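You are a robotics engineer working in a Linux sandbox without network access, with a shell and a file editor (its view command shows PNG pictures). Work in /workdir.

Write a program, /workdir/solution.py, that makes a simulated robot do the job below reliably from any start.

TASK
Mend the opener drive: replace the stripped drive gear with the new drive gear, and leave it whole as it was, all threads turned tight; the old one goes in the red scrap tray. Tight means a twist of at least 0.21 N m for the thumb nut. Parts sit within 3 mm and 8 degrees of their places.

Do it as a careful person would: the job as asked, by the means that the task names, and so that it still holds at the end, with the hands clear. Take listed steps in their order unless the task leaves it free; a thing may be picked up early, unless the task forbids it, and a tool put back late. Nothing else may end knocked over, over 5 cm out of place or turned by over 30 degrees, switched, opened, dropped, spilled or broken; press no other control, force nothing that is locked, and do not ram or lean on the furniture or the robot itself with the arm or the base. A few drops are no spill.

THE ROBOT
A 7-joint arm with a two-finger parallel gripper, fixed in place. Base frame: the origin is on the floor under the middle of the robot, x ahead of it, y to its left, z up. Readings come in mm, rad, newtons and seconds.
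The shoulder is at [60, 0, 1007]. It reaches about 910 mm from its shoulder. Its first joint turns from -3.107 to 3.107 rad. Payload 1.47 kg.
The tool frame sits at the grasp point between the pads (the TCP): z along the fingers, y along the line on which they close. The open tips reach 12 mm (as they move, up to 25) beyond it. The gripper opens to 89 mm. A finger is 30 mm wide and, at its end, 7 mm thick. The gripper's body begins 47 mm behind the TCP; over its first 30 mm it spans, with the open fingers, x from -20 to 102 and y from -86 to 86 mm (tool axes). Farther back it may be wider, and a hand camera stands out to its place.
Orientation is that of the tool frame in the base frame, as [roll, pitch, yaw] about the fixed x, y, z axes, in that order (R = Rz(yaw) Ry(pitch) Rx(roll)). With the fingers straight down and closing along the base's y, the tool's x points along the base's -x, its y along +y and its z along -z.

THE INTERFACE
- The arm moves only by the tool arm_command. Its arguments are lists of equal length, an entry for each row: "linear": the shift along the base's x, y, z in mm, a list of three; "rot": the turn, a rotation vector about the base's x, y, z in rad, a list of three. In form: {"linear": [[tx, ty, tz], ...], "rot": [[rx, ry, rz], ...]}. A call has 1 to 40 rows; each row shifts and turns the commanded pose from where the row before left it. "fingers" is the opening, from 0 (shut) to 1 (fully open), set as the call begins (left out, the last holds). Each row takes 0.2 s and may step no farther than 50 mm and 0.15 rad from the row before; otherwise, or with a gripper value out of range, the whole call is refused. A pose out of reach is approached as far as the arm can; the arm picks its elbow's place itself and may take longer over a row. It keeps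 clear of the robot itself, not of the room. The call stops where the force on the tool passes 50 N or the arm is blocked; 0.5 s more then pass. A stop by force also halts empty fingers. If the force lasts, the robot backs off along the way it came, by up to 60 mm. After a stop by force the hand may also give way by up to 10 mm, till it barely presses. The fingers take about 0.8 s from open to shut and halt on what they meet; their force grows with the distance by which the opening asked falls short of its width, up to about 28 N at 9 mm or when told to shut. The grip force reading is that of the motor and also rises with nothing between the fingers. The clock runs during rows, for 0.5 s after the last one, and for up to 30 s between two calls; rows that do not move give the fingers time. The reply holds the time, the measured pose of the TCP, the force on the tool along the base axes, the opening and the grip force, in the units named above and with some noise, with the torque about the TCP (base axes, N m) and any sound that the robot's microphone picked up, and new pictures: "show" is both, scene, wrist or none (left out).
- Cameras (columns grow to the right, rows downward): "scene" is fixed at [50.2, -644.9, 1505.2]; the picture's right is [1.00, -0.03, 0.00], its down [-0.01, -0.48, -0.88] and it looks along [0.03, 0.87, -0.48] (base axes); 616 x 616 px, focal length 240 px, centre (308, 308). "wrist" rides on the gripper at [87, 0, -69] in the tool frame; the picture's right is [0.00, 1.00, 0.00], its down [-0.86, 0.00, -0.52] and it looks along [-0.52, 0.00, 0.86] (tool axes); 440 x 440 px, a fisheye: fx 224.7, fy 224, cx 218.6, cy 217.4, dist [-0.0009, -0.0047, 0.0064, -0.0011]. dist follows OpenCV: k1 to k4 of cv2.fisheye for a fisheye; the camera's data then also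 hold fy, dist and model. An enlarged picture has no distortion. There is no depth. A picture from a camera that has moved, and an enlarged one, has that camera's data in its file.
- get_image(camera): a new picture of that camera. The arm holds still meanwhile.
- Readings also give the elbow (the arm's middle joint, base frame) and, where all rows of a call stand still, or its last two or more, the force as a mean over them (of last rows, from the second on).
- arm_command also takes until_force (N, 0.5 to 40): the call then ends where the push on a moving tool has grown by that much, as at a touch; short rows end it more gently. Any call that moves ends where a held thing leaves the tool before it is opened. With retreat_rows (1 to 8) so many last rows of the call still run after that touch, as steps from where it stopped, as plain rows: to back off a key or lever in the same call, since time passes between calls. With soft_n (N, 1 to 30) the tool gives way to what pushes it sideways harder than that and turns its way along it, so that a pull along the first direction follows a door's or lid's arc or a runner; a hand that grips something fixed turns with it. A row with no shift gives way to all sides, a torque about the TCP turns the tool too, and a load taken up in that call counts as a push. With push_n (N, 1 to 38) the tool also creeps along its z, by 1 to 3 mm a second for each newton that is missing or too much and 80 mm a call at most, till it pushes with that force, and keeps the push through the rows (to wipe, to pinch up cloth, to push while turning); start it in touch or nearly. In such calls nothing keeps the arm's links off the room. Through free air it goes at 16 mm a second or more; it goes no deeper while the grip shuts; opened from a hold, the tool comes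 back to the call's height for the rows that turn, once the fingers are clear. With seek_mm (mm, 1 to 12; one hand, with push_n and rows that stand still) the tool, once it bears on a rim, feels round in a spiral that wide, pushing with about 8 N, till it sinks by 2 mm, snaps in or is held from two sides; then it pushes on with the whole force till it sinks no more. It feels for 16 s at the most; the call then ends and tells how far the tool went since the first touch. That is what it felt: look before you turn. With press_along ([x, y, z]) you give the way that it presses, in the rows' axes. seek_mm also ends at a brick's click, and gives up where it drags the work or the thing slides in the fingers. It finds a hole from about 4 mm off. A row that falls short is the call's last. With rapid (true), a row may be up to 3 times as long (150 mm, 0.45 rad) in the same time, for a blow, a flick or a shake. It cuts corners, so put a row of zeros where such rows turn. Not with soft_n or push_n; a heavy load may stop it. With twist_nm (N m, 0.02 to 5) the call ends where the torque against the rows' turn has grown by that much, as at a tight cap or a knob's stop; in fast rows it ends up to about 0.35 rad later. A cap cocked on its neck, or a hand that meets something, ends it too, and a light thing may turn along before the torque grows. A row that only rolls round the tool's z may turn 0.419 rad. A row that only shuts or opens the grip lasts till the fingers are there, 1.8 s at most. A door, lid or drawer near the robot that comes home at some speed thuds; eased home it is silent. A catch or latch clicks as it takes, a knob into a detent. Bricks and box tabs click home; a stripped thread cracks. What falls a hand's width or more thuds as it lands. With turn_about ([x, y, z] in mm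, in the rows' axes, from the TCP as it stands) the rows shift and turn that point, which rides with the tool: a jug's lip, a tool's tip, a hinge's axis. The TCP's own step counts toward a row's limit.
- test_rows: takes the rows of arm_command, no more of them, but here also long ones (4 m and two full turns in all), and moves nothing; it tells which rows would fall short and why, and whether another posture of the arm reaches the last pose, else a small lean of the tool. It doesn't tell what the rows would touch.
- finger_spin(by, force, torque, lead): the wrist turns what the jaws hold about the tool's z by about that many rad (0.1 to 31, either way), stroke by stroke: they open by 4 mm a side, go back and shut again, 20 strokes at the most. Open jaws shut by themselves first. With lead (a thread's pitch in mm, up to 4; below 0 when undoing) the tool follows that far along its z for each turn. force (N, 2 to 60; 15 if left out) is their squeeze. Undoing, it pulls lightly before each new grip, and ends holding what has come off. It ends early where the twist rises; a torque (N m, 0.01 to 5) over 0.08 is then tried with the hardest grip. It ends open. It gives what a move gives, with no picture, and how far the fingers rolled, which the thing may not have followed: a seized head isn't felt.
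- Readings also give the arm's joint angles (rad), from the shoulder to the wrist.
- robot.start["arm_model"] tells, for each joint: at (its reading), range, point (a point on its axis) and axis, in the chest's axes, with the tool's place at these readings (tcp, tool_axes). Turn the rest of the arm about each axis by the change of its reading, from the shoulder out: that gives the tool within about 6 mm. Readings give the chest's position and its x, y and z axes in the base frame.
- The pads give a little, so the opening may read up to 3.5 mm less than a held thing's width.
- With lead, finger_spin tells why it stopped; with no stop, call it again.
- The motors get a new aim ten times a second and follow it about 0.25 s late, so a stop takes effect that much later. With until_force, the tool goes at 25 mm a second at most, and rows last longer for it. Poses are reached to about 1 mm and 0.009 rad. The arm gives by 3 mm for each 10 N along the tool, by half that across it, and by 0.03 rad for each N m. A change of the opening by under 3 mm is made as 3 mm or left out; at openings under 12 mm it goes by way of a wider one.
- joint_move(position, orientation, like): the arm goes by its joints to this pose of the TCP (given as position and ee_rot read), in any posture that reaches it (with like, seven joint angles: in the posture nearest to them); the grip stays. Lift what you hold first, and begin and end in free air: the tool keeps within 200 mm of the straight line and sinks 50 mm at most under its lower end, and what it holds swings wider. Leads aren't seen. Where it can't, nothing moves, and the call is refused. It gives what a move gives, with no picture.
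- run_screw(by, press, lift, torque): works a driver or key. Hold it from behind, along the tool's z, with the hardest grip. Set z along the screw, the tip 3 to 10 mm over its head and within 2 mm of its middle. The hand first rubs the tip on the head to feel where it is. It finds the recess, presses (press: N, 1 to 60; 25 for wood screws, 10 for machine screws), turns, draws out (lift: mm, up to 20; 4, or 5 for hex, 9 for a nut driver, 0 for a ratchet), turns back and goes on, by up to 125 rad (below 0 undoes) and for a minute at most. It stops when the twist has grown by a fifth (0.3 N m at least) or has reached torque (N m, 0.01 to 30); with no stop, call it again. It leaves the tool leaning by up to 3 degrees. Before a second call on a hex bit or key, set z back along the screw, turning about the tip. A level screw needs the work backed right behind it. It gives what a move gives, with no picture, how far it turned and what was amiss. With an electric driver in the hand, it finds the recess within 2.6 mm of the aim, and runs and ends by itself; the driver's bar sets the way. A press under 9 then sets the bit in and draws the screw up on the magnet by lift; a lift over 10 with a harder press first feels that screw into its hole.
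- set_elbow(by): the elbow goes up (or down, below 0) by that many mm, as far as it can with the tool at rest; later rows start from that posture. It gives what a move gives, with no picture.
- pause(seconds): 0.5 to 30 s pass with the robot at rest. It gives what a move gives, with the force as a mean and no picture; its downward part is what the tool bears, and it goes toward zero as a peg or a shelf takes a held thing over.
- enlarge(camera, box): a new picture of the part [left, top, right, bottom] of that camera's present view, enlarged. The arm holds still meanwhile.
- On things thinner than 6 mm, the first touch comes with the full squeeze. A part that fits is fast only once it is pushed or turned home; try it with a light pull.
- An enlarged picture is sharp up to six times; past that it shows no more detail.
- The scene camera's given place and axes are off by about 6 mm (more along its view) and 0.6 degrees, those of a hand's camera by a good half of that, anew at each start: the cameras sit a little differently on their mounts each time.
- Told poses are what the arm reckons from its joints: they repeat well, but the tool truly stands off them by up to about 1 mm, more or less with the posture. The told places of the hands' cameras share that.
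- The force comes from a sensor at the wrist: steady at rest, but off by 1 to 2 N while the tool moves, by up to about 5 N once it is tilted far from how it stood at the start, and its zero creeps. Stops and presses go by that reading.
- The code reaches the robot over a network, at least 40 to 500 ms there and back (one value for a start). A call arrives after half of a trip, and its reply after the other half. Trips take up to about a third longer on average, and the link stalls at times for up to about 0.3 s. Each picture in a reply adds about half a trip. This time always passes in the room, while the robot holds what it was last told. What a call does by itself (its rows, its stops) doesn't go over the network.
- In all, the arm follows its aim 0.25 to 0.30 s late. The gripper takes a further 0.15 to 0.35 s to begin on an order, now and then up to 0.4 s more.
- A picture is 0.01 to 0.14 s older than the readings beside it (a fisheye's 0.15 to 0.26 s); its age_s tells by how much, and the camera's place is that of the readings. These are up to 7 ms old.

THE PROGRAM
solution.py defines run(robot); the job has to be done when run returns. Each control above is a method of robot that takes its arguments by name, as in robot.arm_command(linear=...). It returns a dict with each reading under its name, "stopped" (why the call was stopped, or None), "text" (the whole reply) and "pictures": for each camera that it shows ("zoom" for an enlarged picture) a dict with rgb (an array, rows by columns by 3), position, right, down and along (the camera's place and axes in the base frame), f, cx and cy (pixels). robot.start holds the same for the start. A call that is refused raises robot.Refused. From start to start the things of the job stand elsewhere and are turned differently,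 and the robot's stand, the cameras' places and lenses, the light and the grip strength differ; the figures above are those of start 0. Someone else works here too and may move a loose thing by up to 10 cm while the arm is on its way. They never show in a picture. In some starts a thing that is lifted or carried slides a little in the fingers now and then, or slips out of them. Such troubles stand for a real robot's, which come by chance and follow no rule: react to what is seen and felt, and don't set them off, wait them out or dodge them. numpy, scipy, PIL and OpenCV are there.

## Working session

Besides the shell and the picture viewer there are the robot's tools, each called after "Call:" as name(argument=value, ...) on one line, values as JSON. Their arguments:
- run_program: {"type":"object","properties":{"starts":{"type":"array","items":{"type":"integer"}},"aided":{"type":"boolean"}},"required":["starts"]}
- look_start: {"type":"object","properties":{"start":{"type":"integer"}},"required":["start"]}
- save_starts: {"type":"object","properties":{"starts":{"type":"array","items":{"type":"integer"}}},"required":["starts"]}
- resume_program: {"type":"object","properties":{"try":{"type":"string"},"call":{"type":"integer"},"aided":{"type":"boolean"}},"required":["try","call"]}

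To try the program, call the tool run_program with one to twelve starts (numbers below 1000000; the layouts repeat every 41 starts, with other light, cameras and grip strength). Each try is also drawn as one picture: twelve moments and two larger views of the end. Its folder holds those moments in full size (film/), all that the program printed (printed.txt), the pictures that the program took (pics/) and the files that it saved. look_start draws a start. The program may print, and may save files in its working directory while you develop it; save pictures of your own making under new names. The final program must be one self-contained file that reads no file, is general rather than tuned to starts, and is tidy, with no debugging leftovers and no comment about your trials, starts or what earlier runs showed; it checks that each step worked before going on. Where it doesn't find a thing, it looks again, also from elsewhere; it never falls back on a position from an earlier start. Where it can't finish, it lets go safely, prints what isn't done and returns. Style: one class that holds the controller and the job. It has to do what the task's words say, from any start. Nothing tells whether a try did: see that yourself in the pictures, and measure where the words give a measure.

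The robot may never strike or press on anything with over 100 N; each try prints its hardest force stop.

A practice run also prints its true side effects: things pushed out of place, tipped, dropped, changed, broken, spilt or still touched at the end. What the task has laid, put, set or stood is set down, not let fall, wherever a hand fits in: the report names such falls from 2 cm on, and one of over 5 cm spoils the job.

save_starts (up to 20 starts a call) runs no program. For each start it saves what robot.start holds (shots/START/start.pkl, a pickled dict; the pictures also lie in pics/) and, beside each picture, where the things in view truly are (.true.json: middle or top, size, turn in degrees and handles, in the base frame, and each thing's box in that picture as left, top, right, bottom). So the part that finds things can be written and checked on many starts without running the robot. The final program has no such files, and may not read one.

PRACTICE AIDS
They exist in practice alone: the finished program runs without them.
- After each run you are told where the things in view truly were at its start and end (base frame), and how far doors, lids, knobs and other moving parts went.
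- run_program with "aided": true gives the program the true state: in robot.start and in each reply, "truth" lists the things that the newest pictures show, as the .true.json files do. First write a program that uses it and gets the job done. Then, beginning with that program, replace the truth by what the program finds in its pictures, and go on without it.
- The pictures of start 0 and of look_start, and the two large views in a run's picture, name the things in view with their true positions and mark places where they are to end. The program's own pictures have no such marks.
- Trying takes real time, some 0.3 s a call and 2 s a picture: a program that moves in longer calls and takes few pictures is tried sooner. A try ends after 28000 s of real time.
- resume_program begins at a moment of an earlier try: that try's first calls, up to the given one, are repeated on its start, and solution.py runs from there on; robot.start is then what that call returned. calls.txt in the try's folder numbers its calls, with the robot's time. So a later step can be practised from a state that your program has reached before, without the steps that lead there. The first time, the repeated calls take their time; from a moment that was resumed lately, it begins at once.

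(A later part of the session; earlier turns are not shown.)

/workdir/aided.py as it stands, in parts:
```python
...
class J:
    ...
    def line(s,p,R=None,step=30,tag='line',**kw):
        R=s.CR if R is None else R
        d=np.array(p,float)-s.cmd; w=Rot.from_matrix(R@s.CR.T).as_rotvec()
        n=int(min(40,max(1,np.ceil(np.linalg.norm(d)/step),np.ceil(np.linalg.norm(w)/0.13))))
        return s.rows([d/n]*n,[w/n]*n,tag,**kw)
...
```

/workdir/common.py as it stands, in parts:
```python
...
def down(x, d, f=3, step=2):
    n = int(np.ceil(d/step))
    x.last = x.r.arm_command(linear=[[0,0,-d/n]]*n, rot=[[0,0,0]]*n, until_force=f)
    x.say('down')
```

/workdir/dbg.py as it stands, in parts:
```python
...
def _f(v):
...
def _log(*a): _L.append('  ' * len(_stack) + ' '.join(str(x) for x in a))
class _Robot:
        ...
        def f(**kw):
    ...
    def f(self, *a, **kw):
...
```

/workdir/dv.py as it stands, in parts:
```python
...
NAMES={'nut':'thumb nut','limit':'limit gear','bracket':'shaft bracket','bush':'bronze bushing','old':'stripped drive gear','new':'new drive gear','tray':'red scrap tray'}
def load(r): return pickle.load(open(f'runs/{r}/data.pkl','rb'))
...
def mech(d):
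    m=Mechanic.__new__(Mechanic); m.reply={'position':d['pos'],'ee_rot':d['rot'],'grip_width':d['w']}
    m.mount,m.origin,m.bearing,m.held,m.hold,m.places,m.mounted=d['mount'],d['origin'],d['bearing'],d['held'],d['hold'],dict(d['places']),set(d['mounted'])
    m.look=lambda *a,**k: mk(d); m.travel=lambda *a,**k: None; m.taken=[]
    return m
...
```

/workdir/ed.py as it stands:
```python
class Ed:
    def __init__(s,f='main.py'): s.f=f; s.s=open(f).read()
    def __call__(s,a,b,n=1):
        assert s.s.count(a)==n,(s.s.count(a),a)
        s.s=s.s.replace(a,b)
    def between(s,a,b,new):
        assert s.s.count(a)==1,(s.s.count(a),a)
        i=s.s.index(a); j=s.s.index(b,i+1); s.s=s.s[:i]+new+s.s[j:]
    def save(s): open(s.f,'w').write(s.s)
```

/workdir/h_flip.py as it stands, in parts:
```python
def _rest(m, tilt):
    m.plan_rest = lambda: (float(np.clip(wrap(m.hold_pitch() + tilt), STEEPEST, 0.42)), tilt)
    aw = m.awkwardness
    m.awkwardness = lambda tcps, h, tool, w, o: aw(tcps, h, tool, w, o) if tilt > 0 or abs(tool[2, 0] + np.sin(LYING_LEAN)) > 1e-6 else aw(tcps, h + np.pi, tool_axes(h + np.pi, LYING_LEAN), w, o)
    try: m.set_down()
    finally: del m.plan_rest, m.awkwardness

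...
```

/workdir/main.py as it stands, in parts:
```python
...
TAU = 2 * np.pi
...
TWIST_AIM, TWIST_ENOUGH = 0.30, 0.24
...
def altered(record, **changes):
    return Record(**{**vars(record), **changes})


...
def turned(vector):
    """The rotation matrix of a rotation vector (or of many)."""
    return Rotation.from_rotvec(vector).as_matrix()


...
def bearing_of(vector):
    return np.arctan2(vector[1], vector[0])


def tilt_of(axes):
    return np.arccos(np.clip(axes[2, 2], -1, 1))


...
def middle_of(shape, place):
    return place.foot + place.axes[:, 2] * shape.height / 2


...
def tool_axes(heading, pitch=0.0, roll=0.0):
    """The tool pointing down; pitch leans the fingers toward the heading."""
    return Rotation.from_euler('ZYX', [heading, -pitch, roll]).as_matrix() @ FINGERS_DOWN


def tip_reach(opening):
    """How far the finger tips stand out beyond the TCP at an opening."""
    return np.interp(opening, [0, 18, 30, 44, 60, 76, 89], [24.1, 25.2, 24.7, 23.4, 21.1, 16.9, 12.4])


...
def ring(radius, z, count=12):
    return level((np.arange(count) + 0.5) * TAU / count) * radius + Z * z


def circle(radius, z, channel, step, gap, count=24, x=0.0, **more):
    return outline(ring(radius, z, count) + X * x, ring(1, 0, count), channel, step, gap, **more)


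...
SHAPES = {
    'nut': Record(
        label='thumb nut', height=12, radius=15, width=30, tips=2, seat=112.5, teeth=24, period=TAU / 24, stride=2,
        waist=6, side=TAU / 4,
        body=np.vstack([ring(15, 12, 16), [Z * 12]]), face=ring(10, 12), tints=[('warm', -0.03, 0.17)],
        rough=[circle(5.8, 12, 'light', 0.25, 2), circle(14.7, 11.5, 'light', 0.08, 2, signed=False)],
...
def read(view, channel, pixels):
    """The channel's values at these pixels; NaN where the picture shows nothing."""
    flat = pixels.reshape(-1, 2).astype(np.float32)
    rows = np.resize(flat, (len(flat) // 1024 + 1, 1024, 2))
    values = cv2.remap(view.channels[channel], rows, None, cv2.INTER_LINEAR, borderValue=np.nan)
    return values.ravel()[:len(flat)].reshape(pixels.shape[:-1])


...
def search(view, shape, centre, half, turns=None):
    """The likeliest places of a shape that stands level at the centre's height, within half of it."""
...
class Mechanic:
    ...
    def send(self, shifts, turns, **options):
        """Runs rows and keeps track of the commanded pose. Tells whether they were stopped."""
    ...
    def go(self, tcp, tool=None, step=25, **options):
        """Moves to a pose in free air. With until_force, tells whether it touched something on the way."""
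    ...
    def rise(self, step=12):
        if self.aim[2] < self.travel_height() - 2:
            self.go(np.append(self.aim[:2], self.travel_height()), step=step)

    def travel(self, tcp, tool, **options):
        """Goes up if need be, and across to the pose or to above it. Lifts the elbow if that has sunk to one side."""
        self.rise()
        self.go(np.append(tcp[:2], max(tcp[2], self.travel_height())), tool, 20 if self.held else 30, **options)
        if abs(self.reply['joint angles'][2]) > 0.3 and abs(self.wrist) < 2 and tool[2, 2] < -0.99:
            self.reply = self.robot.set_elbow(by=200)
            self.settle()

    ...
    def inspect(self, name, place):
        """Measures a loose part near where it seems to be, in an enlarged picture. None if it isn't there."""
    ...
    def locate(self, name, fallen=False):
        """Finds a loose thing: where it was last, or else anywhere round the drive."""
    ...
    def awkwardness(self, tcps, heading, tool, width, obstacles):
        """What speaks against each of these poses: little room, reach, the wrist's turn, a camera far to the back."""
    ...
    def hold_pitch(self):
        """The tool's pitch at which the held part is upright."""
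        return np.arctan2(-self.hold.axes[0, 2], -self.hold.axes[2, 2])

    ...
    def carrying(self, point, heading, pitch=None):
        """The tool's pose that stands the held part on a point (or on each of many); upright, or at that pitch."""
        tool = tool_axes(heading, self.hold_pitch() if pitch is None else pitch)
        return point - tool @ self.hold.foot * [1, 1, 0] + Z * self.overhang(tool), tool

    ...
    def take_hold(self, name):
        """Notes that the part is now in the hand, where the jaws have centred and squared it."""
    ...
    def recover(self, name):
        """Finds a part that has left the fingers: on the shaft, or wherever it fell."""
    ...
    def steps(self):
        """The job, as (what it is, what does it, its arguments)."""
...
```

```bash
cd /workdir && for f in h_flip.py h_place.py h_drop.py mkres.py mk.sh; do echo "--- $f"; cat $f; done
```

```text
--- h_flip.py


def _rest(m, tilt):
    m.plan_rest = lambda: (float(np.clip(wrap(m.hold_pitch() + tilt), STEEPEST, 0.42)), tilt)
    aw = m.awkwardness
    m.awkwardness = lambda tcps, h, tool, w, o: aw(tcps, h, tool, w, o) if tilt > 0 or abs(tool[2, 0] + np.sin(LYING_LEAN)) > 1e-6 else aw(tcps, h + np.pi, tool_axes(h + np.pi, LYING_LEAN), w, o)
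    try: m.set_down()
    finally: del m.plan_rest, m.awkwardness

def _take(m, name, place, heading, lean, width):
    tcp, tool = m.grasp(name, place, heading, lean)
    m.travel(tcp, tool, fingers=(width + 12) / 89)
    m.go(tcp + Z * 50, tool, step=20)
    m.go(tcp, tool, step=5, until_force=8)
    m.send([0 * Z], [0 * Z], fingers=0.0)
    if m.reply['grip_width'] < 10: raise InterruptedError
    m.take_hold(name); m.hold.width = m.reply['grip_width']; m.rise(step=6)

def _forget(m, name):
    p = m.places[name]
    m.places[name] = Record(foot=np.append(p.foot[:2], m.origin[2] + 100), axes=np.eye(3))

def _lay(m, name):
    _log('HOOK lay', name)
    shape = SHAPES[name]
    m.locate(name)
    place = m.places[name]
    obstacles = m.obstacles(name, m.origin[2])
    heading = min((m.bearing - k * TAU / 16 for k in range(9)), key=lambda h: m.awkwardness(m.grasp(name, place, h, 0.35)[0][None], h, tool_axes(h, 0.35), 2 * shape.radius, obstacles)[0])
    _take(m, name, place, heading, 0.35, shape.width)
    _rest(m, -shape.side)
    _forget(m, name)

def _invert(m, name):
    _log('HOOK invert', name)
    shape = SHAPES[name]
    m.locate(name, fallen=True)
    place = m.places[name]
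    if abs(place.axes[2, 2]) > 0.5: return
    m.places[name] = upturned(shape, place) if name != 'bush' else place
    if name == 'bush':
        m.approach(name); place = m.places[name]
        fake = altered(place, foot=place.foot + place.axes[:, 2] * 14, axes=place.axes * [1, -1, -1])
        _take(m, name, fake, bearing_of(place.axes[:, 2]), 0.12, 28)
    else:
        if not m.pick(name): return
        m.hold = upturned(shape, m.hold)
    _rest(m, TAU / 2)
    _forget(m, name)

def _trial(m, name, invert, right=True):
    try:
        _lay(m, name)
        if invert: _invert(m, name)
    except InterruptedError:
        _log('HOOK slip'); m.recover(name)
    _log('HOOK recover', name)
    m.bring(name, None) if right else m.locate(name, fallen=True)
    _log('HOOK done', name)

def HOOK(m):
    s = m.steps()
    T = lambda *a: [('x', _trial, (m,) + a)]
    if int(m.robot.start['pictures']['wrist']['rgb'].astype(int).sum()) % 2:
        m.steps = lambda: s[:4] + T('nut', False) + s[4:5] + T('limit', False) + s[5:7] + T('bush', False) + s[7:]
    else:
        m.steps = lambda: s[:4] + T('nut', True, False) + s[4:7] + T('bush', True) + s[7:]
--- h_place.py


def _put(m, name, u, v):
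    """Drops a part from 6 mm at an awkward place, then lets the program fetch it."""
    _log('HOOK put', name, u, v)
    try:
        m.locate(name)
        if not m.pick(name): return
        m.measure_hold()
        foot, obstacles = m.at(u, v, 0), m.obstacles(name, m.origin[2])
        def cost(h, p):
            tcp, tool = m.carrying(foot, h, p)
            return m.awkwardness(tcp[None], h, tool, m.hold.width, obstacles)[0] + 30 * abs(p)
        c, h, p = min((cost(h, p), h, p) for h in m.bearing + np.arange(32) * TAU / 32 for p in (0, -.15, .15, -.3, .3))
        _log('HOOK cost', c, h - m.bearing, p)
        m.travel(*m.carrying(foot, h, p)); m.go(*m.carrying(foot + Z * 50, h, p), step=15, until_force=8)
        m.go(*m.carrying(foot + Z * 2, h, p), step=5, until_force=6)
        _log('HOOK joints', m.reply['joint angles'], m.reply['elbow'])
        m.release()
    except InterruptedError:
        _log('HOOK slip'); m.recover(name)
    m.bring(name, None)
    _log('HOOK done', name, m.reply['joint angles'], m.reply['elbow'])

def HOOK(m):
    s = m.steps()
    k = int(m.robot.start['pictures']['wrist']['rgb'].astype(int).sum()) % 3
    spots = [[(13, -77), (-40, -88), (98, 10)], [(50, -79), (-98, -30), (0, -95)], [(-20, -76), (100, -40), (70, 80)]][k]
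    T = lambda name, n: [('x', _put, (m, name) + spots[n])]
    m.steps = lambda: s[:4] + T('nut', 0) + T('nut', 1) + T('nut', 2) + s[4:5] + T('limit', 0) + T('limit', 1) + [('x', m.bring, ('limit', m.put_on)), s[-1]]
--- h_drop.py


def HOOK(m):
    rng = np.random.default_rng(int(m.robot.start['pictures']['wrist']['rgb'].astype(int).sum()))
    glide, state = m.glide, dict(drops=0, seen=set())
    def dropping(tcp, tool, step, **options):
        way = tcp - m.aim
        key = (m.held, 'old' in m.mounted)
        if m.held and np.linalg.norm(way[:2]) > 60 and key not in state['seen'] and abs(m.hold_pitch()) < 0.3:
            state['seen'].add(key)
            if rng.random() < 0.4:
                f = rng.uniform(0, 0.8)
                a, b = angles_of(m.aim, m.aim_tool), angles_of(tcp, tool)
                glide(m.aim + way * f, tool_axes(*(a + (b - a) * f)), step)
                _log('HOOK drop', m.held, (m.tcp - m.origin) @ turned(Z * m.bearing))
                glide(tcp, tool, step, fingers=(m.hold.width + 8) / 89)
                raise InterruptedError
        return glide(tcp, tool, step, **options)
    m.glide = dropping
    rec = m.recover
    def recover(name):
        try: rec(name)
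        finally:
            t, p = _true(name), m.places.get(name)
            _log('HOOK landed', name, 'est', (middle_of(SHAPES[name], p) - m.origin) @ turned(Z * m.bearing), 'tilt %.0f' % np.degrees(tilt_of(p.axes)), 'true', t and (t['centre'] - m.origin) @ turned(Z * m.bearing), t and t['tilt'])
    m.recover = recover
--- mkres.py
import sys,pickle,numpy as np
from dv import load
run,k,first=sys.argv[1],int(sys.argv[2]),int(sys.argv[3])
last=sys.argv[4] if len(sys.argv)>4 else ''
d=load(run)[k]
A=lambda a:'np.array(%s)'%np.asarray(a).tolist()
s='\n\ndef HOOK(m):\n    m.mount, m.origin, m.bearing = %s, %s, %r\n'%(A(d['mount']),A(d['origin']),float(d['bearing']))
s+='    m.places = {%s}\n'%', '.join('%r: Record(foot=%s, axes=%s, score=0.8)'%(n,A(p.foot),A(p.axes)) for n,p in d['places'].items())
s+='    m.mounted = %r\n    s = m.steps()\n    m.steps = lambda: s[%d:%s]\n'%(set(d['mounted']),first,last)
st=d
open('h_res.py','w').write(s)
--- mk.sh
#!/bin/sh
cd /workdir; cat main.py dbg.py $1 > solution.py; python -m py_compile solution.py && echo ok
```

```bash
cd /workdir && cp main.py main_v9.py && python - <<'EOF'
from ed import Ed
rep=Ed()
rep('''# The fields of a shape:''','''def flat_side(gear):
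    """A drive gear on its head: its teeth are then level with the mouth of its bore."""
    rough, exact = ([altered(line, points=line.points * [1, 1, 0] + Z * gear.height) for line in lines]
                    for lines in (gear.rough, gear.exact))
    return altered(gear, face=ring(24, gear.height), rough=rough, exact=exact)


# The fields of a shape:''')
rep('''circle(14, 13.5, 'warm', -0.1, 0.6, 60, wall=2)]),
}''','''circle(14, 13.5, 'warm', -0.1, 0.6, 60, wall=2)]),
    'old': flat_side(SHAPES['old']),
    'new': flat_side(SHAPES['new']),
}''')
rep('''TWIST_AIM, TWIST_ENOUGH = 0.30, 0.24
''','''TWIST_AIM, TWIST_ENOUGH = 0.30, 0.24
NUT_DRAG = 0.04         # about how far the nut turns the limit gear along as it becomes tight
''')
rep('''        period = SHAPES[self.held].period
        heading = self.bearing - bearing_of((self.carrying(self.origin, 0.0)[1] @ self.hold.axes)[:, 0])
''','''        period, lead = SHAPES[self.held].period, NUT_DRAG * (self.held == 'limit')
        heading = self.bearing + lead - bearing_of((self.carrying(self.origin, 0.0)[1] @ self.hold.axes)[:, 0])
''')
rep('''        if the hand can turn it so far that it settles that way, else on its side, else upside down."""
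        side = SHAPES[self.held].side
        for tilt, slack in ((0.0, 0.75), (side, 0.2), (-side, 0.2), (TAU / 2, TAU)):
''','''        if the hand can turn it so far that it settles that way, else on its side, else upside down. The stripped
        gear needs no turning over."""
        side, leeway = SHAPES[self.held].side, 0.2 * (self.held != 'old')
        for tilt, slack in ((0.0, 0.75), (side, leeway), (-side, leeway), (TAU / 2, TAU)):
''')
rep('''                if deliver and abs(self.hold_pitch()) < 0.2:''','''                if deliver and (name == 'old' or abs(self.hold_pitch()) < 0.2):''')
rep.save()
EOF
awk 'length>120' main.py
cat > y11.py <<'EOF'
from dv import *
S=pickle.load(open('views.pkl','rb'))
import collections
R=collections.defaultdict(list)
for s in S:
    if s['kind']!='inspect': continue
    g=re.search(r'P\(\[([^\]]*)\] yaw (\S+) tilt (\S+)',s['line'])
    if float(g.group(3))>3: continue
    place=Record(foot=np.array(g.group(1).split(),float),axes=turned(Z*np.radians(float(g.group(2)))),score=1)
    sh=SHAPES[s['name']]; t=s['d']['truth'][NAMES[s['name']]]
    m=mech(s['d']); sc=[]; fl=main.fit_loose
    def g(*a):
        x=fl(*a); sc.append(x.score); return x
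    main.fit_loose=g; f=m.inspect(s['name'],place); main.fit_loose=fl
    r=sc+([np.linalg.norm(middle_of(sh,f)-t['centre']),np.degrees(tilt_of(f.axes))] if f else [np.nan,np.nan])
    if t['tilt']<5 and f and r[2]<3: R[s['name']].append(r)
    elif f or t['tilt']>5: print(s['run'],s['k'],s['name'],np.array(r),t['tilt'])
for n in R:
    a=np.array(R[n]); print(n,len(a),'min',np.nanmin(a,0),'mean',np.nanmean(a,0),'max',np.nanmax(a,0),'least margin',np.sort(a[:,0]-a[:,1])[:5])
EOF
python y11.py
```

```text
027_start14 27 old [  0.34   0.81   1.02 179.99] 180
027_start14 28 old [  0.32   0.79   0.96 180.  ] 180
027_start14 30 old [  0.38   0.94   0.79 180.  ] 180
027_start14 33 old [  0.38   0.9    1.08 180.  ] 180
027_start14 35 old [  0.18   0.8    1.1  179.99] 180
027_start14 36 old [  0.32   0.82   1.06 180.  ] 180
027_start14 38 old [  0.38   0.93   0.73 180.  ] 180
027_start14 41 old [  0.39   0.92   0.76 180.  ] 180
027_start14 42 old [0.21 0.    nan  nan] 180
027_start14 43 old [0.09 0.15  nan  nan] 180
027_start14 45 old [  0.36   0.82   1.24 179.99] 180
027_start14 46 old [  0.34   0.84   1.07 179.99] 180
027_start14 48 old [  0.42   0.93   0.65 180.  ] 180
027_start14 51 old [  0.36   0.92   1.12 180.  ] 180
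027_start14 53 old [  0.31   0.85   1.06 179.99] 180
027_start14 54 old [  0.35   0.8    0.96 179.99] 180
027_start14 56 old [  0.65   0.95   0.76 180.  ] 180
027_start14 59 old [  0.33   0.9    0.88 180.  ] 180
027_start14 60 old [0.17 0.19  nan  nan] 180
027_start14 62 old [  0.29   0.82   1.03 180.  ] 180
027_start14 63 old [  0.08   0.83   1.08 179.99] 180
027_start14 65 old [  0.65   0.94   0.87 180.  ] 180
027_start14 68 old [  0.34   0.92   0.84 180.  ] 180
027_start14 69 old [0.21 0.1   nan  nan] 180
027_start14 71 old [  0.34   0.82   0.9  180.  ] 180
027_start14 72 old [  0.34   0.82   0.91 180.  ] 180
027_start14 74 old [  0.66   0.93   0.84 180.  ] 180
027_start14 77 old [  0.35   0.9    0.9  180.  ] 180
027_start14 79 old [  0.34   0.84   0.9  179.99] 180
027_start14 80 old [  0.37   0.82   0.96 179.99] 180
027_start14 82 old [  0.61   0.92   0.64 180.  ] 180
027_start14 85 old [  0.35   0.9    1.06 180.  ] 180
027_start14 86 old [0.17 0.19  nan  nan] 180
027_start14 88 old [  0.31   0.81   0.9  179.99] 180
027_start14 89 old [  0.32   0.8    0.75 180.  ] 180
027_start14 91 old [  0.37   0.93   0.78 180.  ] 180
027_start14 94 old [  0.38   0.93   0.96 180.  ] 180
027_start14 96 old [  0.28   0.79   1.21 179.99] 180
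027_start14 97 old [  0.31   0.82   1.1  180.  ] 180
027_start14 99 old [  0.39   0.95   0.86 180.  ] 180
027_start14 102 old [  0.36   0.91   1.09 180.  ] 180
027_start14 103 old [0.18 0.15  nan  nan] 180
027_start14 105 old [  0.32   0.82   1.01 179.99] 180
027_start14 106 old [  0.31   0.82   0.9  180.  ] 180
027_start14 108 old [  0.41   0.95   0.81 180.  ] 180
027_start14 111 old [  0.36   0.92   0.93 180.  ] 180
027_start14 112 old [0.11 0.18  nan  nan] 180
027_start14 114 old [  0.31   0.83   1.07 180.  ] 180
027_start14 115 old [  0.33   0.8    1.13 180.  ] 180
027_start14 117 old [  0.67   0.95   0.88 180.  ] 180
033_start95 12 new [ 0.85  0.32 11.78  0.01] 0
new 152 min [0.81 0.17 0.1  0.  ] mean [1.02 0.36 1.01 0.  ] max [1.05 0.65 2.83 0.01] least margin [0.27 0.33 0.33 0.33 0.33]
old 50 min [0.7  0.07 0.29 0.02] mean [1.01 0.41 1.09 0.23] max [1.05 0.54 2.34 0.49] least margin [0.44 0.45 0.51 0.52 0.54]
```

```bash
cd /workdir && python - <<'EOF'
src=open('h_flip.py').read()
head=src.split('def _take')[0]
open('h_gear.py','w').write(head+'''
def _grab(m, name, middle, heading, lean):
    tool = tool_axes(heading, lean)
    tcp = middle + tool[:, 2] * (4 - tip_reach(68))
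    m.travel(tcp, tool, fingers=80 / 89); m.go(tcp + Z * 50, tool, step=20); m.go(tcp, tool, step=5, until_force=8)
    m.send([0 * Z], [0 * Z], fingers=0.0)
    if m.reply['grip_width'] < 40: raise InterruptedError
    m.take_hold(name); m.hold.width = 68; m.rise(step=6)

def _turn_over(m, name):
    _log('HOOK turn over', name)
    shape = SHAPES[name]
    try:
        m.locate(name); place = m.places[name]
        obstacles = m.obstacles(name, m.origin[2])
        def cost(h):
            tool = tool_axes(h, 0.35)
            return m.awkwardness((place.foot + Z * 12 - tool[:, 2] * 15)[None], h, tool, 68, obstacles)[0]
        h = min((m.bearing - k * TAU / 16 for k in range(-2, 11)), key=cost)
        _grab(m, name, place.foot + Z * 12 - tool_axes(h, 0.35)[:, 0] * 2, h, 0.35)
        _rest(m, -shape.side)
        place = m.places[name]; up = place.axes[:, 2]
        _log('HOOK lying', _f(place))
        _grab(m, name, place.foot + up * 11, bearing_of(up), 0.12)
        _rest(m, TAU / 2)
    except InterruptedError:
        _log('HOOK slip'); m.recover(name)
    p = m.places[name]
    m.places[name] = Record(foot=np.append(p.foot[:2], m.origin[2] + 100), axes=np.eye(3))
    _log('HOOK turned', name)

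def HOOK(m):
    s = m.steps()
    m.steps = lambda: s[:8] + [('x', m.bring, ('old', None)), ('x', _turn_over, (m, 'old'))] + s[8:9] + [('x', _turn_over, (m, 'new'))] + s[9:10]
''')
EOF
./mk.sh h_gear.py
```

```text
ok
```

Call:
run_program(starts=[138,139,140], aided=true)

```text
start 138: the program ran to its end; ended at 723 s after 478 calls; force stops 0; side effects: none; picture: runs/036_start138/film.png
truly, at the start (base frame, mm): new drive gear middle [539.0, -145.0, 758.0], turned 8.0 degrees; shaft bracket middle [650.0, -40.0, 830.0], turned -90.0 degrees; limit gear middle [650.0, -40.0, 844.0], turned -90.0 degrees; thumb nut middle [650.0, -40.0, 858.0], turned -90.0 degrees; stripped drive gear middle [650.0, -40.0, 804.0], turned -90.0 degrees; scrap top [627.0, 168.0, 744.0], turned -98.0 degrees
truly, at the end (base frame, mm): new drive gear middle [539.0, -145.0, 758.0], turned 8.0 degrees; bronze bushing middle [653.0, -223.0, 747.0], turned -97.0 degrees; shaft bracket middle [526.0, -18.0, 745.0], turned -90.0 degrees; limit gear middle [591.0, -223.0, 748.0], turned -90.0 degrees; thumb nut middle [526.0, 87.0, 746.0], turned 110.0 degrees; stripped drive gear middle [634.0, -203.0, 759.0], turned -131.0 degrees; scrap top [627.0, 168.0, 744.0], turned -98.0 degrees; red scrap tray middle [627.0, 168.0, 755.0], turned -98.0 degrees; leaflet middle [870.0, 20.0, 873.0], turned -105.0 degrees
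Stopped: the stripped drive gear could not be brought to its place. Not done: scrap the stripped gear, x, fit the new drive gear.
END t 722.8 calls 478 views 74

start 139: the program ran to its end; ended at 532 s after 312 calls; force stops 2, the hardest at 58 N; side effects: none; picture: runs/036_start139/film.png
truly, at the start (base frame, mm): new drive gear middle [456.0, 223.0, 758.0], turned 157.0 degrees; shaft bracket middle [382.0, 396.0, 830.0], turned -45.0 degrees; limit gear middle [382.0, 396.0, 844.0], turned -45.0 degrees; thumb nut middle [382.0, 396.0, 858.0], turned -45.0 degrees; stripped drive gear middle [382.0, 396.0, 804.0], turned -45.0 degrees; scrap top [250.0, 504.0, 744.0], turned -34.0 degrees; red scrap tray middle [250.0, 504.0, 755.0], turned -34.0 degrees
truly, at the end (base frame, mm): new drive gear middle [458.0, 220.0, 758.0], turned 158.0 degrees; bronze bushing middle [210.0, 393.0, 747.0], turned -45.0 degrees; shaft bracket middle [354.0, 220.0, 745.0], turned -45.0 degrees; limit gear middle [294.0, 308.0, 748.0], turned -45.0 degrees; thumb nut middle [254.0, 358.0, 746.0], turned -1.0 degrees; stripped drive gear middle [417.0, 246.0, 774.0], turned -126.0 degrees; scrap top [250.0, 504.0, 744.0], turned -34.0 degrees; red scrap tray middle [250.0, 504.0, 755.0], turned -34.0 degrees; leaflet middle [606.0, 644.0, 873.0], turned -32.0 degrees
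Stopped: the arm ran into something. Not done: x, scrap the stripped gear, x, fit the new drive gear.
END t 532.0 calls 312 views 36

start 140: the program ran to its end; ended at 655 s after 354 calls; force stops 0; side effects: none; picture: runs/036_start140/film.png
truly, at the start (base frame, mm): new drive gear middle [483.0, 555.0, 758.0], turned -137.0 degrees; shaft bracket middle [417.0, 431.0, 830.0], turned -45.0 degrees; limit gear middle [417.0, 431.0, 844.0], turned -45.0 degrees; thumb nut middle [417.0, 431.0, 858.0], turned -45.0 degrees; stripped drive gear middle [417.0, 431.0, 804.0], turned -45.0 degrees; scrap top [314.0, 598.0, 744.0], turned -14.0 degrees; seed fence middle [6.0, 678.0, 763.0], turned -45.0 degrees; seed fence middle [36.0, 708.0, 763.0], turned -45.0 degrees; feeder perch middle [69.0, 741.0, 771.0], turned -45.0 degrees; feeder perch middle [99.0, 771.0, 771.0], turned -45.0 degrees
truly, at the end (base frame, mm): new drive gear middle [483.0, 555.0, 758.0], turned -137.0 degrees; bronze bushing middle [274.0, 447.0, 747.0], turned -52.0 degrees; shaft bracket middle [404.0, 269.0, 745.0], turned -45.0 degrees; limit gear middle [330.0, 344.0, 748.0], turned -45.0 degrees; thumb nut middle [291.0, 393.0, 746.0], turned -40.0 degrees; stripped drive gear middle [462.0, 204.0, 758.0], turned -5.0 degrees; scrap top [314.0, 598.0, 744.0], turned -14.0 degrees; red scrap tray middle [314.0, 598.0, 755.0], turned -14.0 degrees
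Stopped: no free place was found for the stripped drive gear. Not done: x, scrap the stripped gear, x, fit the new drive gear.
END t 654.6 calls 354 views 48
```

```bash
cd /workdir && for r in 138 139 140; do echo "== $r"; awk '/HOOK turn over/{f=1} f' runs/036_start$r/log.txt | grep -vE "~ |\* view|elbow|> " | cut -c1-215 | head -42; done
```

```text
== 138
HOOK turn over old
    < inspect P([ 512.04 -236.72  740.63] yaw 89.9 tilt 0.0 sc 0.90) ERR [0.04 0.28 0.63] yaw -0.1 tilt 0.0 vs 0 cpu 0.3
  < sight True ERR [0.04 0.28 0.63] yaw -0.1 tilt 0.0 vs 0 cpu 0.4
< locate None  cpu 0.4
  < plan_spot ([ 525.35 -221.49  740.61], -1.96, -1.10)  cpu 0.7
  < notice_moves True  cpu 0.6
  < plan_spot ([ 525.35 -221.49  740.61], -1.96, -1.10)  cpu 0.6
  < notice_moves False  cpu 0.6
< set_down False  cpu 2.5
HOOK lying P([ 532.17 -204.83  774.48] yaw 157.7 tilt 90.0 sc 0.00)
  < plan_spot ([ 525.35 -221.49  740.61], -1.96, -1.10)  cpu 0.6
  < notice_moves False  cpu 0.6
  < plan_spot ([ 616.12 -165.1   740.61], -4.32, -1.10)  cpu 0.7
  < notice_moves False  cpu 0.1
  < plan_spot ([573.1   72.72 740.61], -1.96, -1.10)  cpu 0.7
  < notice_moves False  cpu 0.3
  < plan_spot ([622.07  79.93 740.61], -1.96, -1.10)  cpu 0.9
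  < notice_moves False  cpu 0.3
  < plan_spot ([566.31  23.69 740.61], -1.57, -1.10)  cpu 0.7
  < notice_moves False  cpu 0.4
  < plan_spot ([ 665.14 -171.89  740.61], -2.35, -1.10)  cpu 0.8
  < notice_moves False  cpu 0.7
< set_down RAISED InterruptedError()
HOOK slip
      < inspect P([ 634.5  -203.19  776.61] yaw -1.8 tilt 180.0 sc 0.95) ERR [ 0.5  -0.19 -0.39] yaw -50.8 tilt 180.0 vs 177 cpu 0.3
    < sight True ERR [ 0.5  -0.19 -0.39] yaw -50.8 tilt 180.0 vs 177 cpu 0.4
  < locate None  cpu 0.4
< recover None  cpu 0.4
HOOK turned old
      < inspect P([ 634.5  -203.12  776.61] yaw -1.7 tilt 180.0 sc 0.98) ERR [ 0.5  -0.12 -0.39] yaw -50.7 tilt 180.0 vs 177 cpu 0.3
    < sight True ERR [ 0.5  -0.12 -0.39] yaw -50.7 tilt 180.0 vs 177 cpu 0.4
  < locate None  cpu 0.4
      < plan_grasp (2.36, 0.35, 0.00, 0.00)  cpu 0.1
      < inspect P([ 634.61 -202.83  777.25] yaw -1.6 tilt 177.2 sc 0.97) ERR [-0.04 -0.42  0.27] yaw -50.6 tilt 177.2 vs 177 cpu 0.4
    < approach (2.36, 0.35, 0.00, 0.00)  cpu 0.4
  < pick False  cpu 0.4
      < inspect P([ 634.38 -202.99  777.24] yaw -1.6 tilt 177.2 sc 0.97) ERR [-0.27 -0.57  0.26] yaw -50.6 tilt 177.2 vs 177 cpu 0.4
    < sight True ERR [-0.27 -0.57  0.26] yaw -50.6 tilt 177.2 vs 177 cpu 0.4
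  < locate None  cpu 0.4
      < plan_grasp (1.77, 0.35, 0.00, 0.00)  cpu 0.1
      < inspect P([ 634.57 -203.01  777.25] yaw -1.6 tilt 177.2 sc 0.94) ERR [-0.09 -0.6   0.27] yaw -50.6 tilt 177.2 vs 177 cpu 0.4
    < approach (1.77, 0.35, 0.00, 0.00)  cpu 0.4
== 139
HOOK turn over old
    < inspect P([522.37 297.97 740.28] yaw 134.5 tilt 0.0 sc 0.88) ERR [ 0.37 -0.03  0.28] yaw -0.5 tilt 0.0 vs 0 cpu 0.3
  < sight True ERR [ 0.37 -0.03  0.28] yaw -0.5 tilt 0.0 vs 0 cpu 0.4
< locate None  cpu 0.4
  < plan_spot ([521.   278.11 740.14], -1.18, -1.10)  cpu 0.6
  < notice_moves False  cpu 1.0
< set_down False  cpu 1.7
HOOK lying P([514.12 294.74 774.  ] yaw 22.5 tilt 90.0 sc 0.00)
  < plan_spot ([516.05 283.06 740.14], -1.57, -1.10)  cpu 0.6
  < notice_moves False  cpu 0.8
  < plan_spot ([446.76 293.   740.14], -3.53, -1.10)  cpu 0.7
  < notice_moves False  cpu 0.3
  < plan_spot ([214.19 426.76 740.14], -3.53, -1.10)  cpu 0.7
  < notice_moves False  cpu 0.8
  < plan_spot ([491.28 248.43 740.14], -1.18, -1.10)  cpu 0.9
  < notice_moves False  cpu 1.0
  < plan_spot ([412.11 297.97 740.14], -3.53, -1.10)  cpu 0.7
  < notice_moves False  cpu 0.4
< set_down RAISED RuntimeError('the arm ran into something')
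      < plan_rest (-1.10, 3.14)  cpu 0.0
    < plan_spot ([412.11 297.97 740.14], -3.53, -1.10)  cpu 0.7
    < notice_moves False  cpu 0.4
  < set_down RAISED RuntimeError('the arm ran into something')
< withdraw None  cpu 1.2
== 140
HOOK turn over old
    < inspect P([510.24 282.41 739.81] yaw 134.9 tilt 0.0 sc 0.84) ERR [ 0.24  0.41 -0.19] yaw -0.1 tilt 0.0 vs 0 cpu 0.3
  < sight True ERR [ 0.24  0.41 -0.19] yaw -0.1 tilt 0.0 vs 0 cpu 0.4
< locate None  cpu 0.4
  < plan_spot ([517.69 303.62 739.61], -1.17, -1.10)  cpu 0.6
  < notice_moves True  cpu 0.6
  < plan_spot ([517.69 303.62 739.61], -1.17, -1.10)  cpu 0.7
  < notice_moves False  cpu 0.6
< set_down False  cpu 2.6
HOOK lying P([510.75 320.22 773.47] yaw 22.7 tilt 90.0 sc 0.00)
  < plan_spot ([552.32 308.68 739.61], -1.57, -1.10)  cpu 0.7
  < notice_moves True  cpu 0.6
  < plan_spot ([552.32 308.68 739.61], -1.57, -1.10)  cpu 0.6
  < notice_moves False  cpu 0.6
  < plan_spot ([478.09 303.49 739.61], -3.53, -1.10)  cpu 0.6
  < notice_moves False  cpu 0.2
  < plan_spot ([230.16 441.29 739.61], -3.14, -1.10)  cpu 0.7
  < notice_moves False  cpu 0.6
  < plan_spot ([493.11 249.09 739.61], -1.57, -1.10)  cpu 0.7
  < notice_moves True  cpu 0.6
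  < plan_spot ([493.11 249.09 739.61], -1.57, -1.10)  cpu 0.7
  < notice_moves False  cpu 0.7
  < plan_spot ([294.3  505.84 739.61], -3.53, -1.10)  cpu 0.8
< set_down RAISED RuntimeError('no free place was found for the stripped drive gear')
      < plan_rest (-1.10, 3.14)  cpu 0.0
    < plan_spot ([294.3  505.84 739.61], -3.53, -1.10)  cpu 0.9
    < notice_moves True  cpu 0.9
      < plan_rest (-1.10, 3.14)  cpu 0.0
    < plan_spot ([309.23 481.14 739.61], -1.17, -1.10)  cpu 0.9
      < inspect None TRUE [291.0, 393.0, 746.0] tilt 0 cpu 0.2
    < notice_moves False  cpu 0.7
      < plan_rest (-1.10, 3.14)  cpu 0.0
    < plan_spot ([512.56 358.05 739.61], -1.57, -1.10)  cpu 0.9
    < notice_moves False  cpu 0.4
      < plan_rest (-1.10, 3.14)  cpu 0.0
    < plan_spot ([334.28 387.18 739.61], -1.17, -1.10)  cpu 0.9
    < notice_moves False  cpu 0.4
      < plan_rest (-1.10, 3.14)  cpu 0.0
    < plan_spot ([423.63 308.27 739.61], -3.53, -1.10)  cpu 0.9
    < notice_moves False  cpu 0.3
      < plan_rest (-1.10, 3.14)  cpu 0.0
    < plan_spot ([463.51 219.3  739.61], -1.57, -1.10)  cpu 0.9
```

```bash
cd /workdir && awk '/HOOK turned/{f=1} f' runs/036_start138/log.txt | grep -E " \. [0-9]|< pick|< plan_grasp" | cut -c1-215 | head -30; echo; awk '/HOOK turn over/{f=1} f' runs/036_start139/log.txt | grep -E " ?\. [0-9]|HOOK" | cut -c1-150 | head -36
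```

```text
    . 330 t545 [-19.4  -19.69  -0.09] [-0.9   0.33  0.7 ] ((fingers, 0.45)) -> [652.7, -183.4, 903.7] F [-1.1, 0.6, -1.2] T -0.14 w 39.5 q7 1.34 q3 -0.473 J [-0.546, 1.319, -0.473, 0.522, -1.703, -1.518, 1.34]  ['ou
      < plan_grasp (2.36, 0.35, 0.00, 0.00)  cpu 0.1
      . 335 t551 [-19.25 -18.68  -0.09] [-0.05  1.17 -1.66] ((fingers, 0.90)) -> [642.2, -193.4, 903.2] F [-0.3, 0.2, -0.6] T 0.0 w 79.5 q7 2.602 q3 -1.042   ['out of reach, approached as far as the arm can: row 10 
      . 336 t552 [ -8.75  -8.68 -74.28] [ 0.24  0.52 -0.73] () -> [641.4, -193.0, 902.1] F [0.0, 0.2, -0.5] T 0.0 w 79.5 q7 2.606 q3 -1.077   ['out of reach, approached as far as the arm can: row 1 (row 1: the arm i
    . 339 t555 [  -8.24   -9.15 -122.53] [ 0.24  0.51 -0.72] ((until_force, 8)) -> [637.8, -191.8, 896.4] F [0.2, 0.6, -0.4] T 0.0 w 79.5 q7 2.662 q3 -1.093   ['out of reach, approached as far as the arm can: row 3 
    . 340 t557 [0. 0. 0.] [0. 0. 0.] ((fingers, 0.00)) -> [637.7, -192.2, 895.9] F [0.1, 0.4, -0.4] T 0.0 w 0.0 q7 2.662 q3 -1.091   
    . 341 t559 [0. 0. 0.] [0. 0. 0.] ((fingers, 0.90)) -> [637.7, -192.2, 895.9] F [0.0, 0.4, -0.3] T -0.01 w 80.0 q7 2.662 q3 -1.091   
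  < pick False  cpu 0.4
    . 342 t560 [0.   0.   7.21] [-0.  0.  0.] () -> [636.5, -192.7, 903.6] F [-0.1, 0.5, -0.7] T 0.0 w 80.0 q7 2.623 q3 -1.145   
    . 343 t562 [0.7 0.3 0. ] [-0.  0.  0.] () -> [637.0, -192.0, 903.2] F [0.0, 0.4, -0.4] T 0.0 w 80.0 q7 2.602 q3 -1.328   
    . 344 t563 [ -2.99 -11.03   0.  ] [-0.12  0.14  1.66] ((fingers, 0.45)) -> [637.1, -191.9, 903.2] F [-0.1, 0.4, -0.5] T 0.0 w 40.0 q7 2.595 q3 -1.326   ['out of reach, approached as far as the arm can: row 1 (ro
      < plan_grasp (1.77, 0.35, 0.00, 0.00)  cpu 0.1
      . 348 t567 [ -3.41 -10.     0.41] [ 0.35  0.39 -1.3 ] ((fingers, 0.90)) -> [636.7, -191.2, 903.4] F [0.0, 0.3, -0.4] T 0.0 w 80.0 q7 2.62 q3 -1.326   ['out of reach, approached as far as the arm can: row 1 (ro
      . 349 t568 [ -3.01 -10.7  -73.83] [ 0.35  0.38 -1.29] () -> [636.3, -191.9, 902.1] F [-0.3, 0.2, -0.4] T 0.0 w 80.0 q7 2.621 q3 -1.323   ['out of reach, approached as far as the arm can: row 1 (row 1: the arm 
    . 352 t571 [  -2.43  -10.02 -122.53] [ 0.35  0.38 -1.28] ((until_force, 8)) -> [634.9, -191.2, 900.2] F [-0.1, 0.4, -0.3] T -0.01 w 80.0 q7 2.655 q3 -1.34   ['out of reach, approached as far as the arm can: row 
    . 353 t573 [0. 0. 0.] [0. 0. 0.] ((fingers, 0.00)) -> [634.8, -191.4, 900.1] F [-0.1, 0.3, -0.3] T -0.01 w 0.0 q7 2.655 q3 -1.339   
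    . 354 t574 [0. 0. 0.] [0. 0. 0.] ((fingers, 0.90)) -> [634.8, -191.4, 900.1] F [-0.1, 0.3, -0.3] T 0.0 w 80.5 q7 2.655 q3 -1.339   
  < pick False  cpu 0.4
    . 355 t576 [0.   0.   3.41] [ 0. -0.  0.] () -> [634.6, -191.4, 903.1] F [-0.1, 0.6, -0.6] T 0.0 w 80.5 q7 2.648 q3 -1.344   
    . 356 t577 [ -0.33 -11.81   0.  ] [-0.12  0.13  1.68] ((fingers, 0.45)) -> [633.9, -191.1, 903.6] F [-0.1, 0.4, -0.5] T 0.0 w 40.5 q7 2.601 q3 -1.358   ['out of reach, approached as far as the arm can: row 1 (ro
      < plan_grasp (2.36, 0.35, 0.00, 0.00)  cpu 0.1
      . 360 t581 [ -0.99 -11.22   0.01] [ 0.23  0.48 -0.68] ((fingers, 0.90)) -> [632.5, -190.7, 902.8] F [-0.3, 0.3, -0.4] T -0.01 w 80.5 q7 2.564 q3 -1.417   ['out of reach, approached as far as the arm can: row 1
      . 361 t582 [  0.41 -11.62 -73.22] [ 0.23  0.48 -0.67] () -> [632.2, -190.5, 902.5] F [-0.1, 0.4, -0.4] T 0.01 w 80.5 q7 2.649 q3 -1.421   ['out of reach, approached as far as the arm can: row 1 (row 1: the arm
    . 364 t584 [   0.95  -11.78 -122.93] [ 0.23  0.47 -0.66] ((until_force, 8)) -> [631.9, -190.2, 901.4] F [-0.1, 0.6, -0.4] T 0.0 w 80.5 q7 2.669 q3 -1.424   ['out of reach, approached as far as the arm can: row 1
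    . 365 t587 [0. 0. 0.] [0. 0. 0.] ((fingers, 0.00)) -> [631.9, -190.1, 901.3] F [-0.2, 0.4, -0.4] T 0.01 w 0.0 q7 2.672 q3 -1.422   
    . 366 t589 [0. 0. 0.] [0. 0. 0.] ((fingers, 0.90)) -> [631.9, -190.1, 901.3] F [-0.2, 0.5, -0.4] T 0.0 w 80.0 q7 2.672 q3 -1.422   
  < pick False  cpu 0.4
    . 367 t590 [0.   0.   2.21] [-0. -0. -0.] () -> [631.1, -190.7, 903.9] F [-0.2, 0.5, -0.6] T 0.01 w 80.0 q7 2.642 q3 -1.431   
    . 368 t591 [  2.9  -12.76   0.  ] [-0.11  0.12  1.69] ((fingers, 0.45)) -> [630.5, -190.1, 903.3] F [0.0, 0.5, -0.5] T -0.01 w 40.0 q7 2.62 q3 -1.424   ['out of reach, approached as far as the arm can: row 1 (ro
      < plan_grasp (-0.78, 0.35, 0.00, 0.00)  cpu 0.1

HOOK turn over old
  . 224 t360 [-0.42  0.91  0.  ] [ 0.  0. -0.] ((fingers, 0.45)) -> [522.2, 298.7, 903.5] F [0.4, -0.1, -0.1] T 0.0 w 40.0 q7 -1.665 q3 0.435   
. 229 t369 [ 3.65 -1.91  0.  ] [-0.21  0.14 -2.75] ((fingers, 0.90)) -> [526.7, 296.2, 902.7] F [0.1, 0.8, 0.0] T 0.05 w 80.0 q7 0.784 q3 0.063   
. 230 t370 [-0.72  0.    0.  ] [0. 0. 0.] ((fingers, 0.90)) -> [525.6, 296.6, 902.7] F [0.4, 0.7, -0.5] T 0.04 w 80.0 q7 0.782 q3 0.065   
. 231 t372 [  0.     0.   -86.08] [-0. -0.  0.] () -> [525.6, 296.5, 816.3] F [0.5, 0.3, -0.1] T 0.03 w 80.0 q7 0.738 q3 0.066   
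. 232 t374 [  0.     0.   -49.84] [-0. -0. -0.] ((until_force, 8)) -> [525.8, 296.2, 767.0] F [0.3, 0.6, -0.1] T 0.05 w 80.0 q7 0.714 q3 0.07   
. 233 t377 [0. 0. 0.] [0. 0. 0.] ((fingers, 0.00)) -> [525.6, 296.1, 767.0] F [0.2, 0.6, -0.1] T 0.04 w 67.2 q7 0.716 q3 0.068   
. 234 t382 [  0.     0.   136.08] [-0. -0. -0.] () -> [525.9, 296.4, 903.1] F [0.3, 0.9, -1.5] T 0.05 w 67.2 q7 0.784 q3 0.07   
  . 235 t387 [  2.35 -34.88   0.  ] [ 0.47 -0.47  2.36] () -> [528.2, 262.8, 903.0] F [0.8, 1.1, -1.9] T 0.09 w 67.2 q7 -1.869 q3 0.387 J [-0.021, 0.3
  . 236 t388 [ 0.   -0.36  0.  ] [-0. -0.  0.] () -> [528.0, 262.4, 902.6] F [0.5, 0.8, -1.8] T 0.05 w 67.2 q7 -1.868 q3 0.387 J [-0.019, 0.332, 0.387
  . 239 t392 [ 0.    0.   18.85] [ 0. -0. -0.] () -> [527.4, 261.9, 921.3] F [0.7, 0.6, -2.1] T 0.08 w 67.2 q7 -1.857 q3 0.389 J [-0.026, 0.305, 0.389
  . 240 t394 [ 3.23 -7.82  0.09] [ 0.55  0.23 -0.  ] () -> [530.5, 254.1, 921.3] F [0.6, 1.4, -3.2] T 0.17 w 67.2 q7 -2.243 q3 0.414 J [-0.239, 0.525,
  . 241 t396 [  0.     0.   -91.23] [-0.  0.  0.] () -> [530.8, 254.5, 830.1] F [0.9, 1.3, -2.8] T 0.19 w 67.2 q7 -2.363 q3 0.396 J [-0.211, 0.702, 0.
  . 242 t398 [  0.   0. -38.] [-0.  0.  0.] ((until_force, 6)) -> [530.7, 253.8, 791.5] F [0.8, 1.1, -3.2] T 0.18 w 67.2 q7 -2.409 q3 0.387 J [-0.201,
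  . 243 t399 [0.   0.   0.57] [0. 0. 0.] ((until_force, 6)) -> [530.7, 253.8, 792.6] F [0.9, 1.1, -3.4] T 0.19 w 67.2 q7 -2.407 q3 0.387 J [-0.201, 0.
  . 244 t402 [  0.   0. -20.] [ 0. -0. -0.] ((until_force, 3)) -> [530.9, 254.1, 780.4] F [0.6, 1.0, -1.7] T 0.16 w 67.2 q7 -2.421 q3 0.386 J [-0.197,
  . 245 t404 [0. 0. 0.] [0. 0. 0.] ((fingers, 0.90)) -> [530.9, 254.1, 780.4] F [0.9, 1.1, -2.3] T 0.19 w 79.7 q7 -2.421 q3 0.386 J [-0.197, 0.815, 0.
  . 246 t406 [  0.     0.   122.74] [ 0. -0. -0.] () -> [530.4, 254.2, 903.3] F [0.6, 1.1, -2.4] T 0.15 w 79.7 q7 -2.26 q3 0.433 J [-0.251, 0.557, 0.4
  . 247 t409 [0. 0. 0.] [-1.02 -0.42  0.  ] () -> [530.6, 253.7, 902.8] F [0.5, 0.0, 0.1] T 0.0 w 79.7 q7 -1.403 q3 0.272   
HOOK lying P([514.12 294.74 774.  ] yaw 22.5 tilt 90.0 sc 0.00)
. 248 t410 [-13.33  32.22   0.  ] [-0.11 -0.05 -0.  ] ((fingers, 0.90)) -> [517.8, 286.1, 902.5] F [0.2, -0.3, 0.1] T 0.0 w 79.7 q7 -1.227 q3 0.276   
. 249 t413 [  0.     0.   -64.21] [ 0.  0. -0.] () -> [518.0, 286.6, 838.9] F [0.1, -0.1, 0.2] T -0.01 w 79.7 q7 -1.182 q3 0.258   
. 250 t416 [  0.   0. -50.] [-0.  0.  0.] ((until_force, 8)) -> [517.4, 286.0, 788.7] F [0.1, -0.1, 0.2] T 0.0 w 79.7 q7 -1.141 q3 0.237   
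. 251 t418 [0. 0. 0.] [0. 0. 0.] ((fingers, 0.00)) -> [517.3, 286.0, 789.1] F [0.3, -0.2, 0.3] T -0.01 w 66.9 q7 -1.141 q3 0.237   
. 252 t423 [  0.     0.   136.23] [0. 0. 0.] () -> [517.3, 286.3, 925.3] F [0.2, 0.1, -0.8] T -0.02 w 66.9 q7 -1.237 q3 0.291   
  . 253 t426 [ -1.59 -19.49   0.  ] [ 0.6   0.12 -0.39] () -> [515.4, 267.8, 924.9] F [0.4, 0.7, -2.2] T 0.03 w 66.9 q7 -1.583 q3 0.33 J [0.065, 0.138
  . 254 t427 [ 0.04 -0.45  0.  ] [-0. -0.  0.] () -> [515.3, 266.7, 924.7] F [0.5, 0.8, -2.1] T 0.05 w 66.9 q7 -1.583 q3 0.328   
  . 257 t431 [ 0.14 -1.07 -1.7 ] [ 0.6 -0.  -0. ] () -> [515.2, 265.7, 923.2] F [0.4, 1.1, -3.7] T 0.08 w 66.9 q7 -2.299 q3 0.333 J [-0.141, 0.236, 0.
  . 258 t433 [  0.24   0.   -98.2 ] [-0. -0.  0.] () -> [515.6, 266.1, 825.7] F [0.6, 0.8, -3.6] T 0.12 w 66.9 q7 -2.515 q3 0.328 J [-0.12, 0.476, 0.3
  . 259 t435 [  0.   0. -38.] [0. 0. 0.] ((until_force, 6)) -> [515.7, 265.4, 796.5] F [0.7, 0.8, -2.4] T 0.12 w 66.9 q7 -2.578 q3 0.293 J [-0.087, 0.
  . 260 t439 [  0.     0.   114.73] [0. 0. 0.] () -> [515.2, 265.7, 911.6] F [0.9, 0.9, -3.7] T 0.13 w 66.9 q7 -2.323 q3 0.304 J [-0.11, 0.26, 0.304, 
  . 261 t444 [-84.11  33.57   0.  ] [-0.28  0.42 -1.96] () -> [431.1, 299.3, 911.7] F [0.1, -0.7, -1.5] T 0.04 w 66.9 q7 -1.052 q3 1.026 J [0.241, 0.6
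  . 264 t447 [ 0.   0.  12.2] [0. 0. 0.] () -> [430.7, 298.8, 923.7] F [0.2, -0.6, -1.4] T 0.02 w 66.9 q7 -1.079 q3 1.042 J [0.229, 0.656, 1.042, 1.76
  . 265 t448 [0.39 0.   0.  ] [ 0.  0. -0.] () -> [430.6, 298.9, 923.4] F [0.2, -0.5, -1.4] T 0.01 w 66.9 q7 -1.077 q3 1.042 J [0.23, 0.656, 1.042, 1.
  . 266 t450 [-0.5   0.41  0.  ] [-0.23 -0.55 -0.  ] () -> [430.4, 300.1, 923.5] F [-0.1, -1.6, -1.8] T 0.18 w 66.9 q7 -0.571 q3 0.621 J [0.696, 0.691
  . 267 t452 [  0.    0.  -98.2] [ 0. -0.  0.] () -> [432.1, 299.8, 830.5] F [-0.4, -5.5, 9.3] T 0.24 w 66.9 q7 -0.353 q3 0.361 J [0.908, 0.85, 0.361,
```

```bash
cd /workdir && grep -c "out of reach" runs/03[2-5]*/log.txt | grep -v ":0"; grep -h "out of reach" runs/03[2-5]*/log.txt | cut -c1-420 | head -8; grep -n -B3 -A1 -m1 "out of reach" runs/036_start138/log.txt | cut -c1-520; grep -n "< set_down RAISED" -B6 runs/036_start138/log.txt | cut -c1-420 | tail -8
```

```text
518-  > plan_spot (False)  t512 call 310
519-  < plan_spot ([ 665.14 -171.89  740.61], -2.35, -1.10)  cpu 0.8
520-  . 311 t515 [ 0.    0.   89.38] [ 0. -0.  0.] () -> [566.2, 6.4, 910.9] F [-1.4, 1.1, -2.3] T -0.18 w 66.5 q7 0.867 q3 -0.066 J [-0.361, 1.077, -0.066, 1.066, -2.129, -1.641, 0.867]  
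521:  . 312 t518 [  87.14 -189.71    0.18] [-0.54  0.22 -0.79] () -> [643.5, -161.5, 911.4] F [-0.6, -0.1, -1.6] T -0.01 w 66.5 q7 1.609 q3 -0.489 J [-0.41, 1.213, -0.489, 0.449, -2.119, -1.491, 1.609]  ['out of reach, approached as far as the arm can: row 10 (row 10: the arm is stretched; short by 5.0 mm and 0.017 rad)']
522-  > notice_moves ()  t518 call 312
531-  . 315 t521 [ 0.    0.   11.24] [-0.  0. -0.] () -> [641.5, -160.8, 922.0] F [-0.4, 0.2, -1.8] T -0.03 w 66.5 q7 1.606 q3 -0.585 J [-0.393, 1.204, -0.585, 0.452, -2.032, -1.524, 1.606]  
532-  . 316 t522 [ 1.4  -0.1   0.04] [ 0.  0. -0.] () -> [641.5, -160.5, 921.6] F [-0.4, 0.1, -1.6] T -0.02 w 66.5 q7 1.606 q3 -0.585 J [-0.393, 1.204, -0.585, 0.452, -2.032, -1.524, 1.606]  ['out of reach, approached as far as the arm can: row 1 (row 1: the arm is stretched; short by 3.0 mm and 0.0 rad)']
533-  . 317 t525 [ 11.26 -23.88   1.01] [ 0.39 -0.36 -0.09] () -> [653.2, -183.4, 923.6] F [-1.5, 0.7, -3.0] T -0.21 w 66.5 q7 1.112 q3 -0.339 J [-0.538, 1.096, -0.339, 0.998, -1.684, -1.422, 1.112]  
534-  . 318 t527 [ 0.   -0.38 -0.39] [-0.  0. -0.] () -> [653.2, -184.9, 922.6] F [-1.7, 0.7, -2.5] T -0.21 w 66.5 q7 1.117 q3 -0.339 J [-0.541, 1.105, -0.339, 0.983, -1.684, -1.426, 1.117]  
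535-  . 319 t529 [  0.     0.   -96.93] [-0.  0.  0.] () -> [652.5, -184.9, 826.3] F [-1.5, 0.7, -2.9] T -0.19 w 65.5 q7 0.97 q3 -0.309 J [-0.564, 1.29, -0.309, 0.949, -1.641, -1.372, 0.97]  
536-  . 320 t531 [  0.     0.   -38.02] [-0. -0. -0.] ((until_force, 6)) -> [653.9, -184.3, 797.8] F [-1.0, 1.5, 0.2] T -0.21 w 41.2 q7 0.962 q3 -0.302 J [-0.576, 1.377, -0.302, 0.867, -1.628, -1.363, 0.962] stopped in row 8: the force on the tool changed by as much as was asked; the commanded pos 
537:< set_down RAISED InterruptedError()
```

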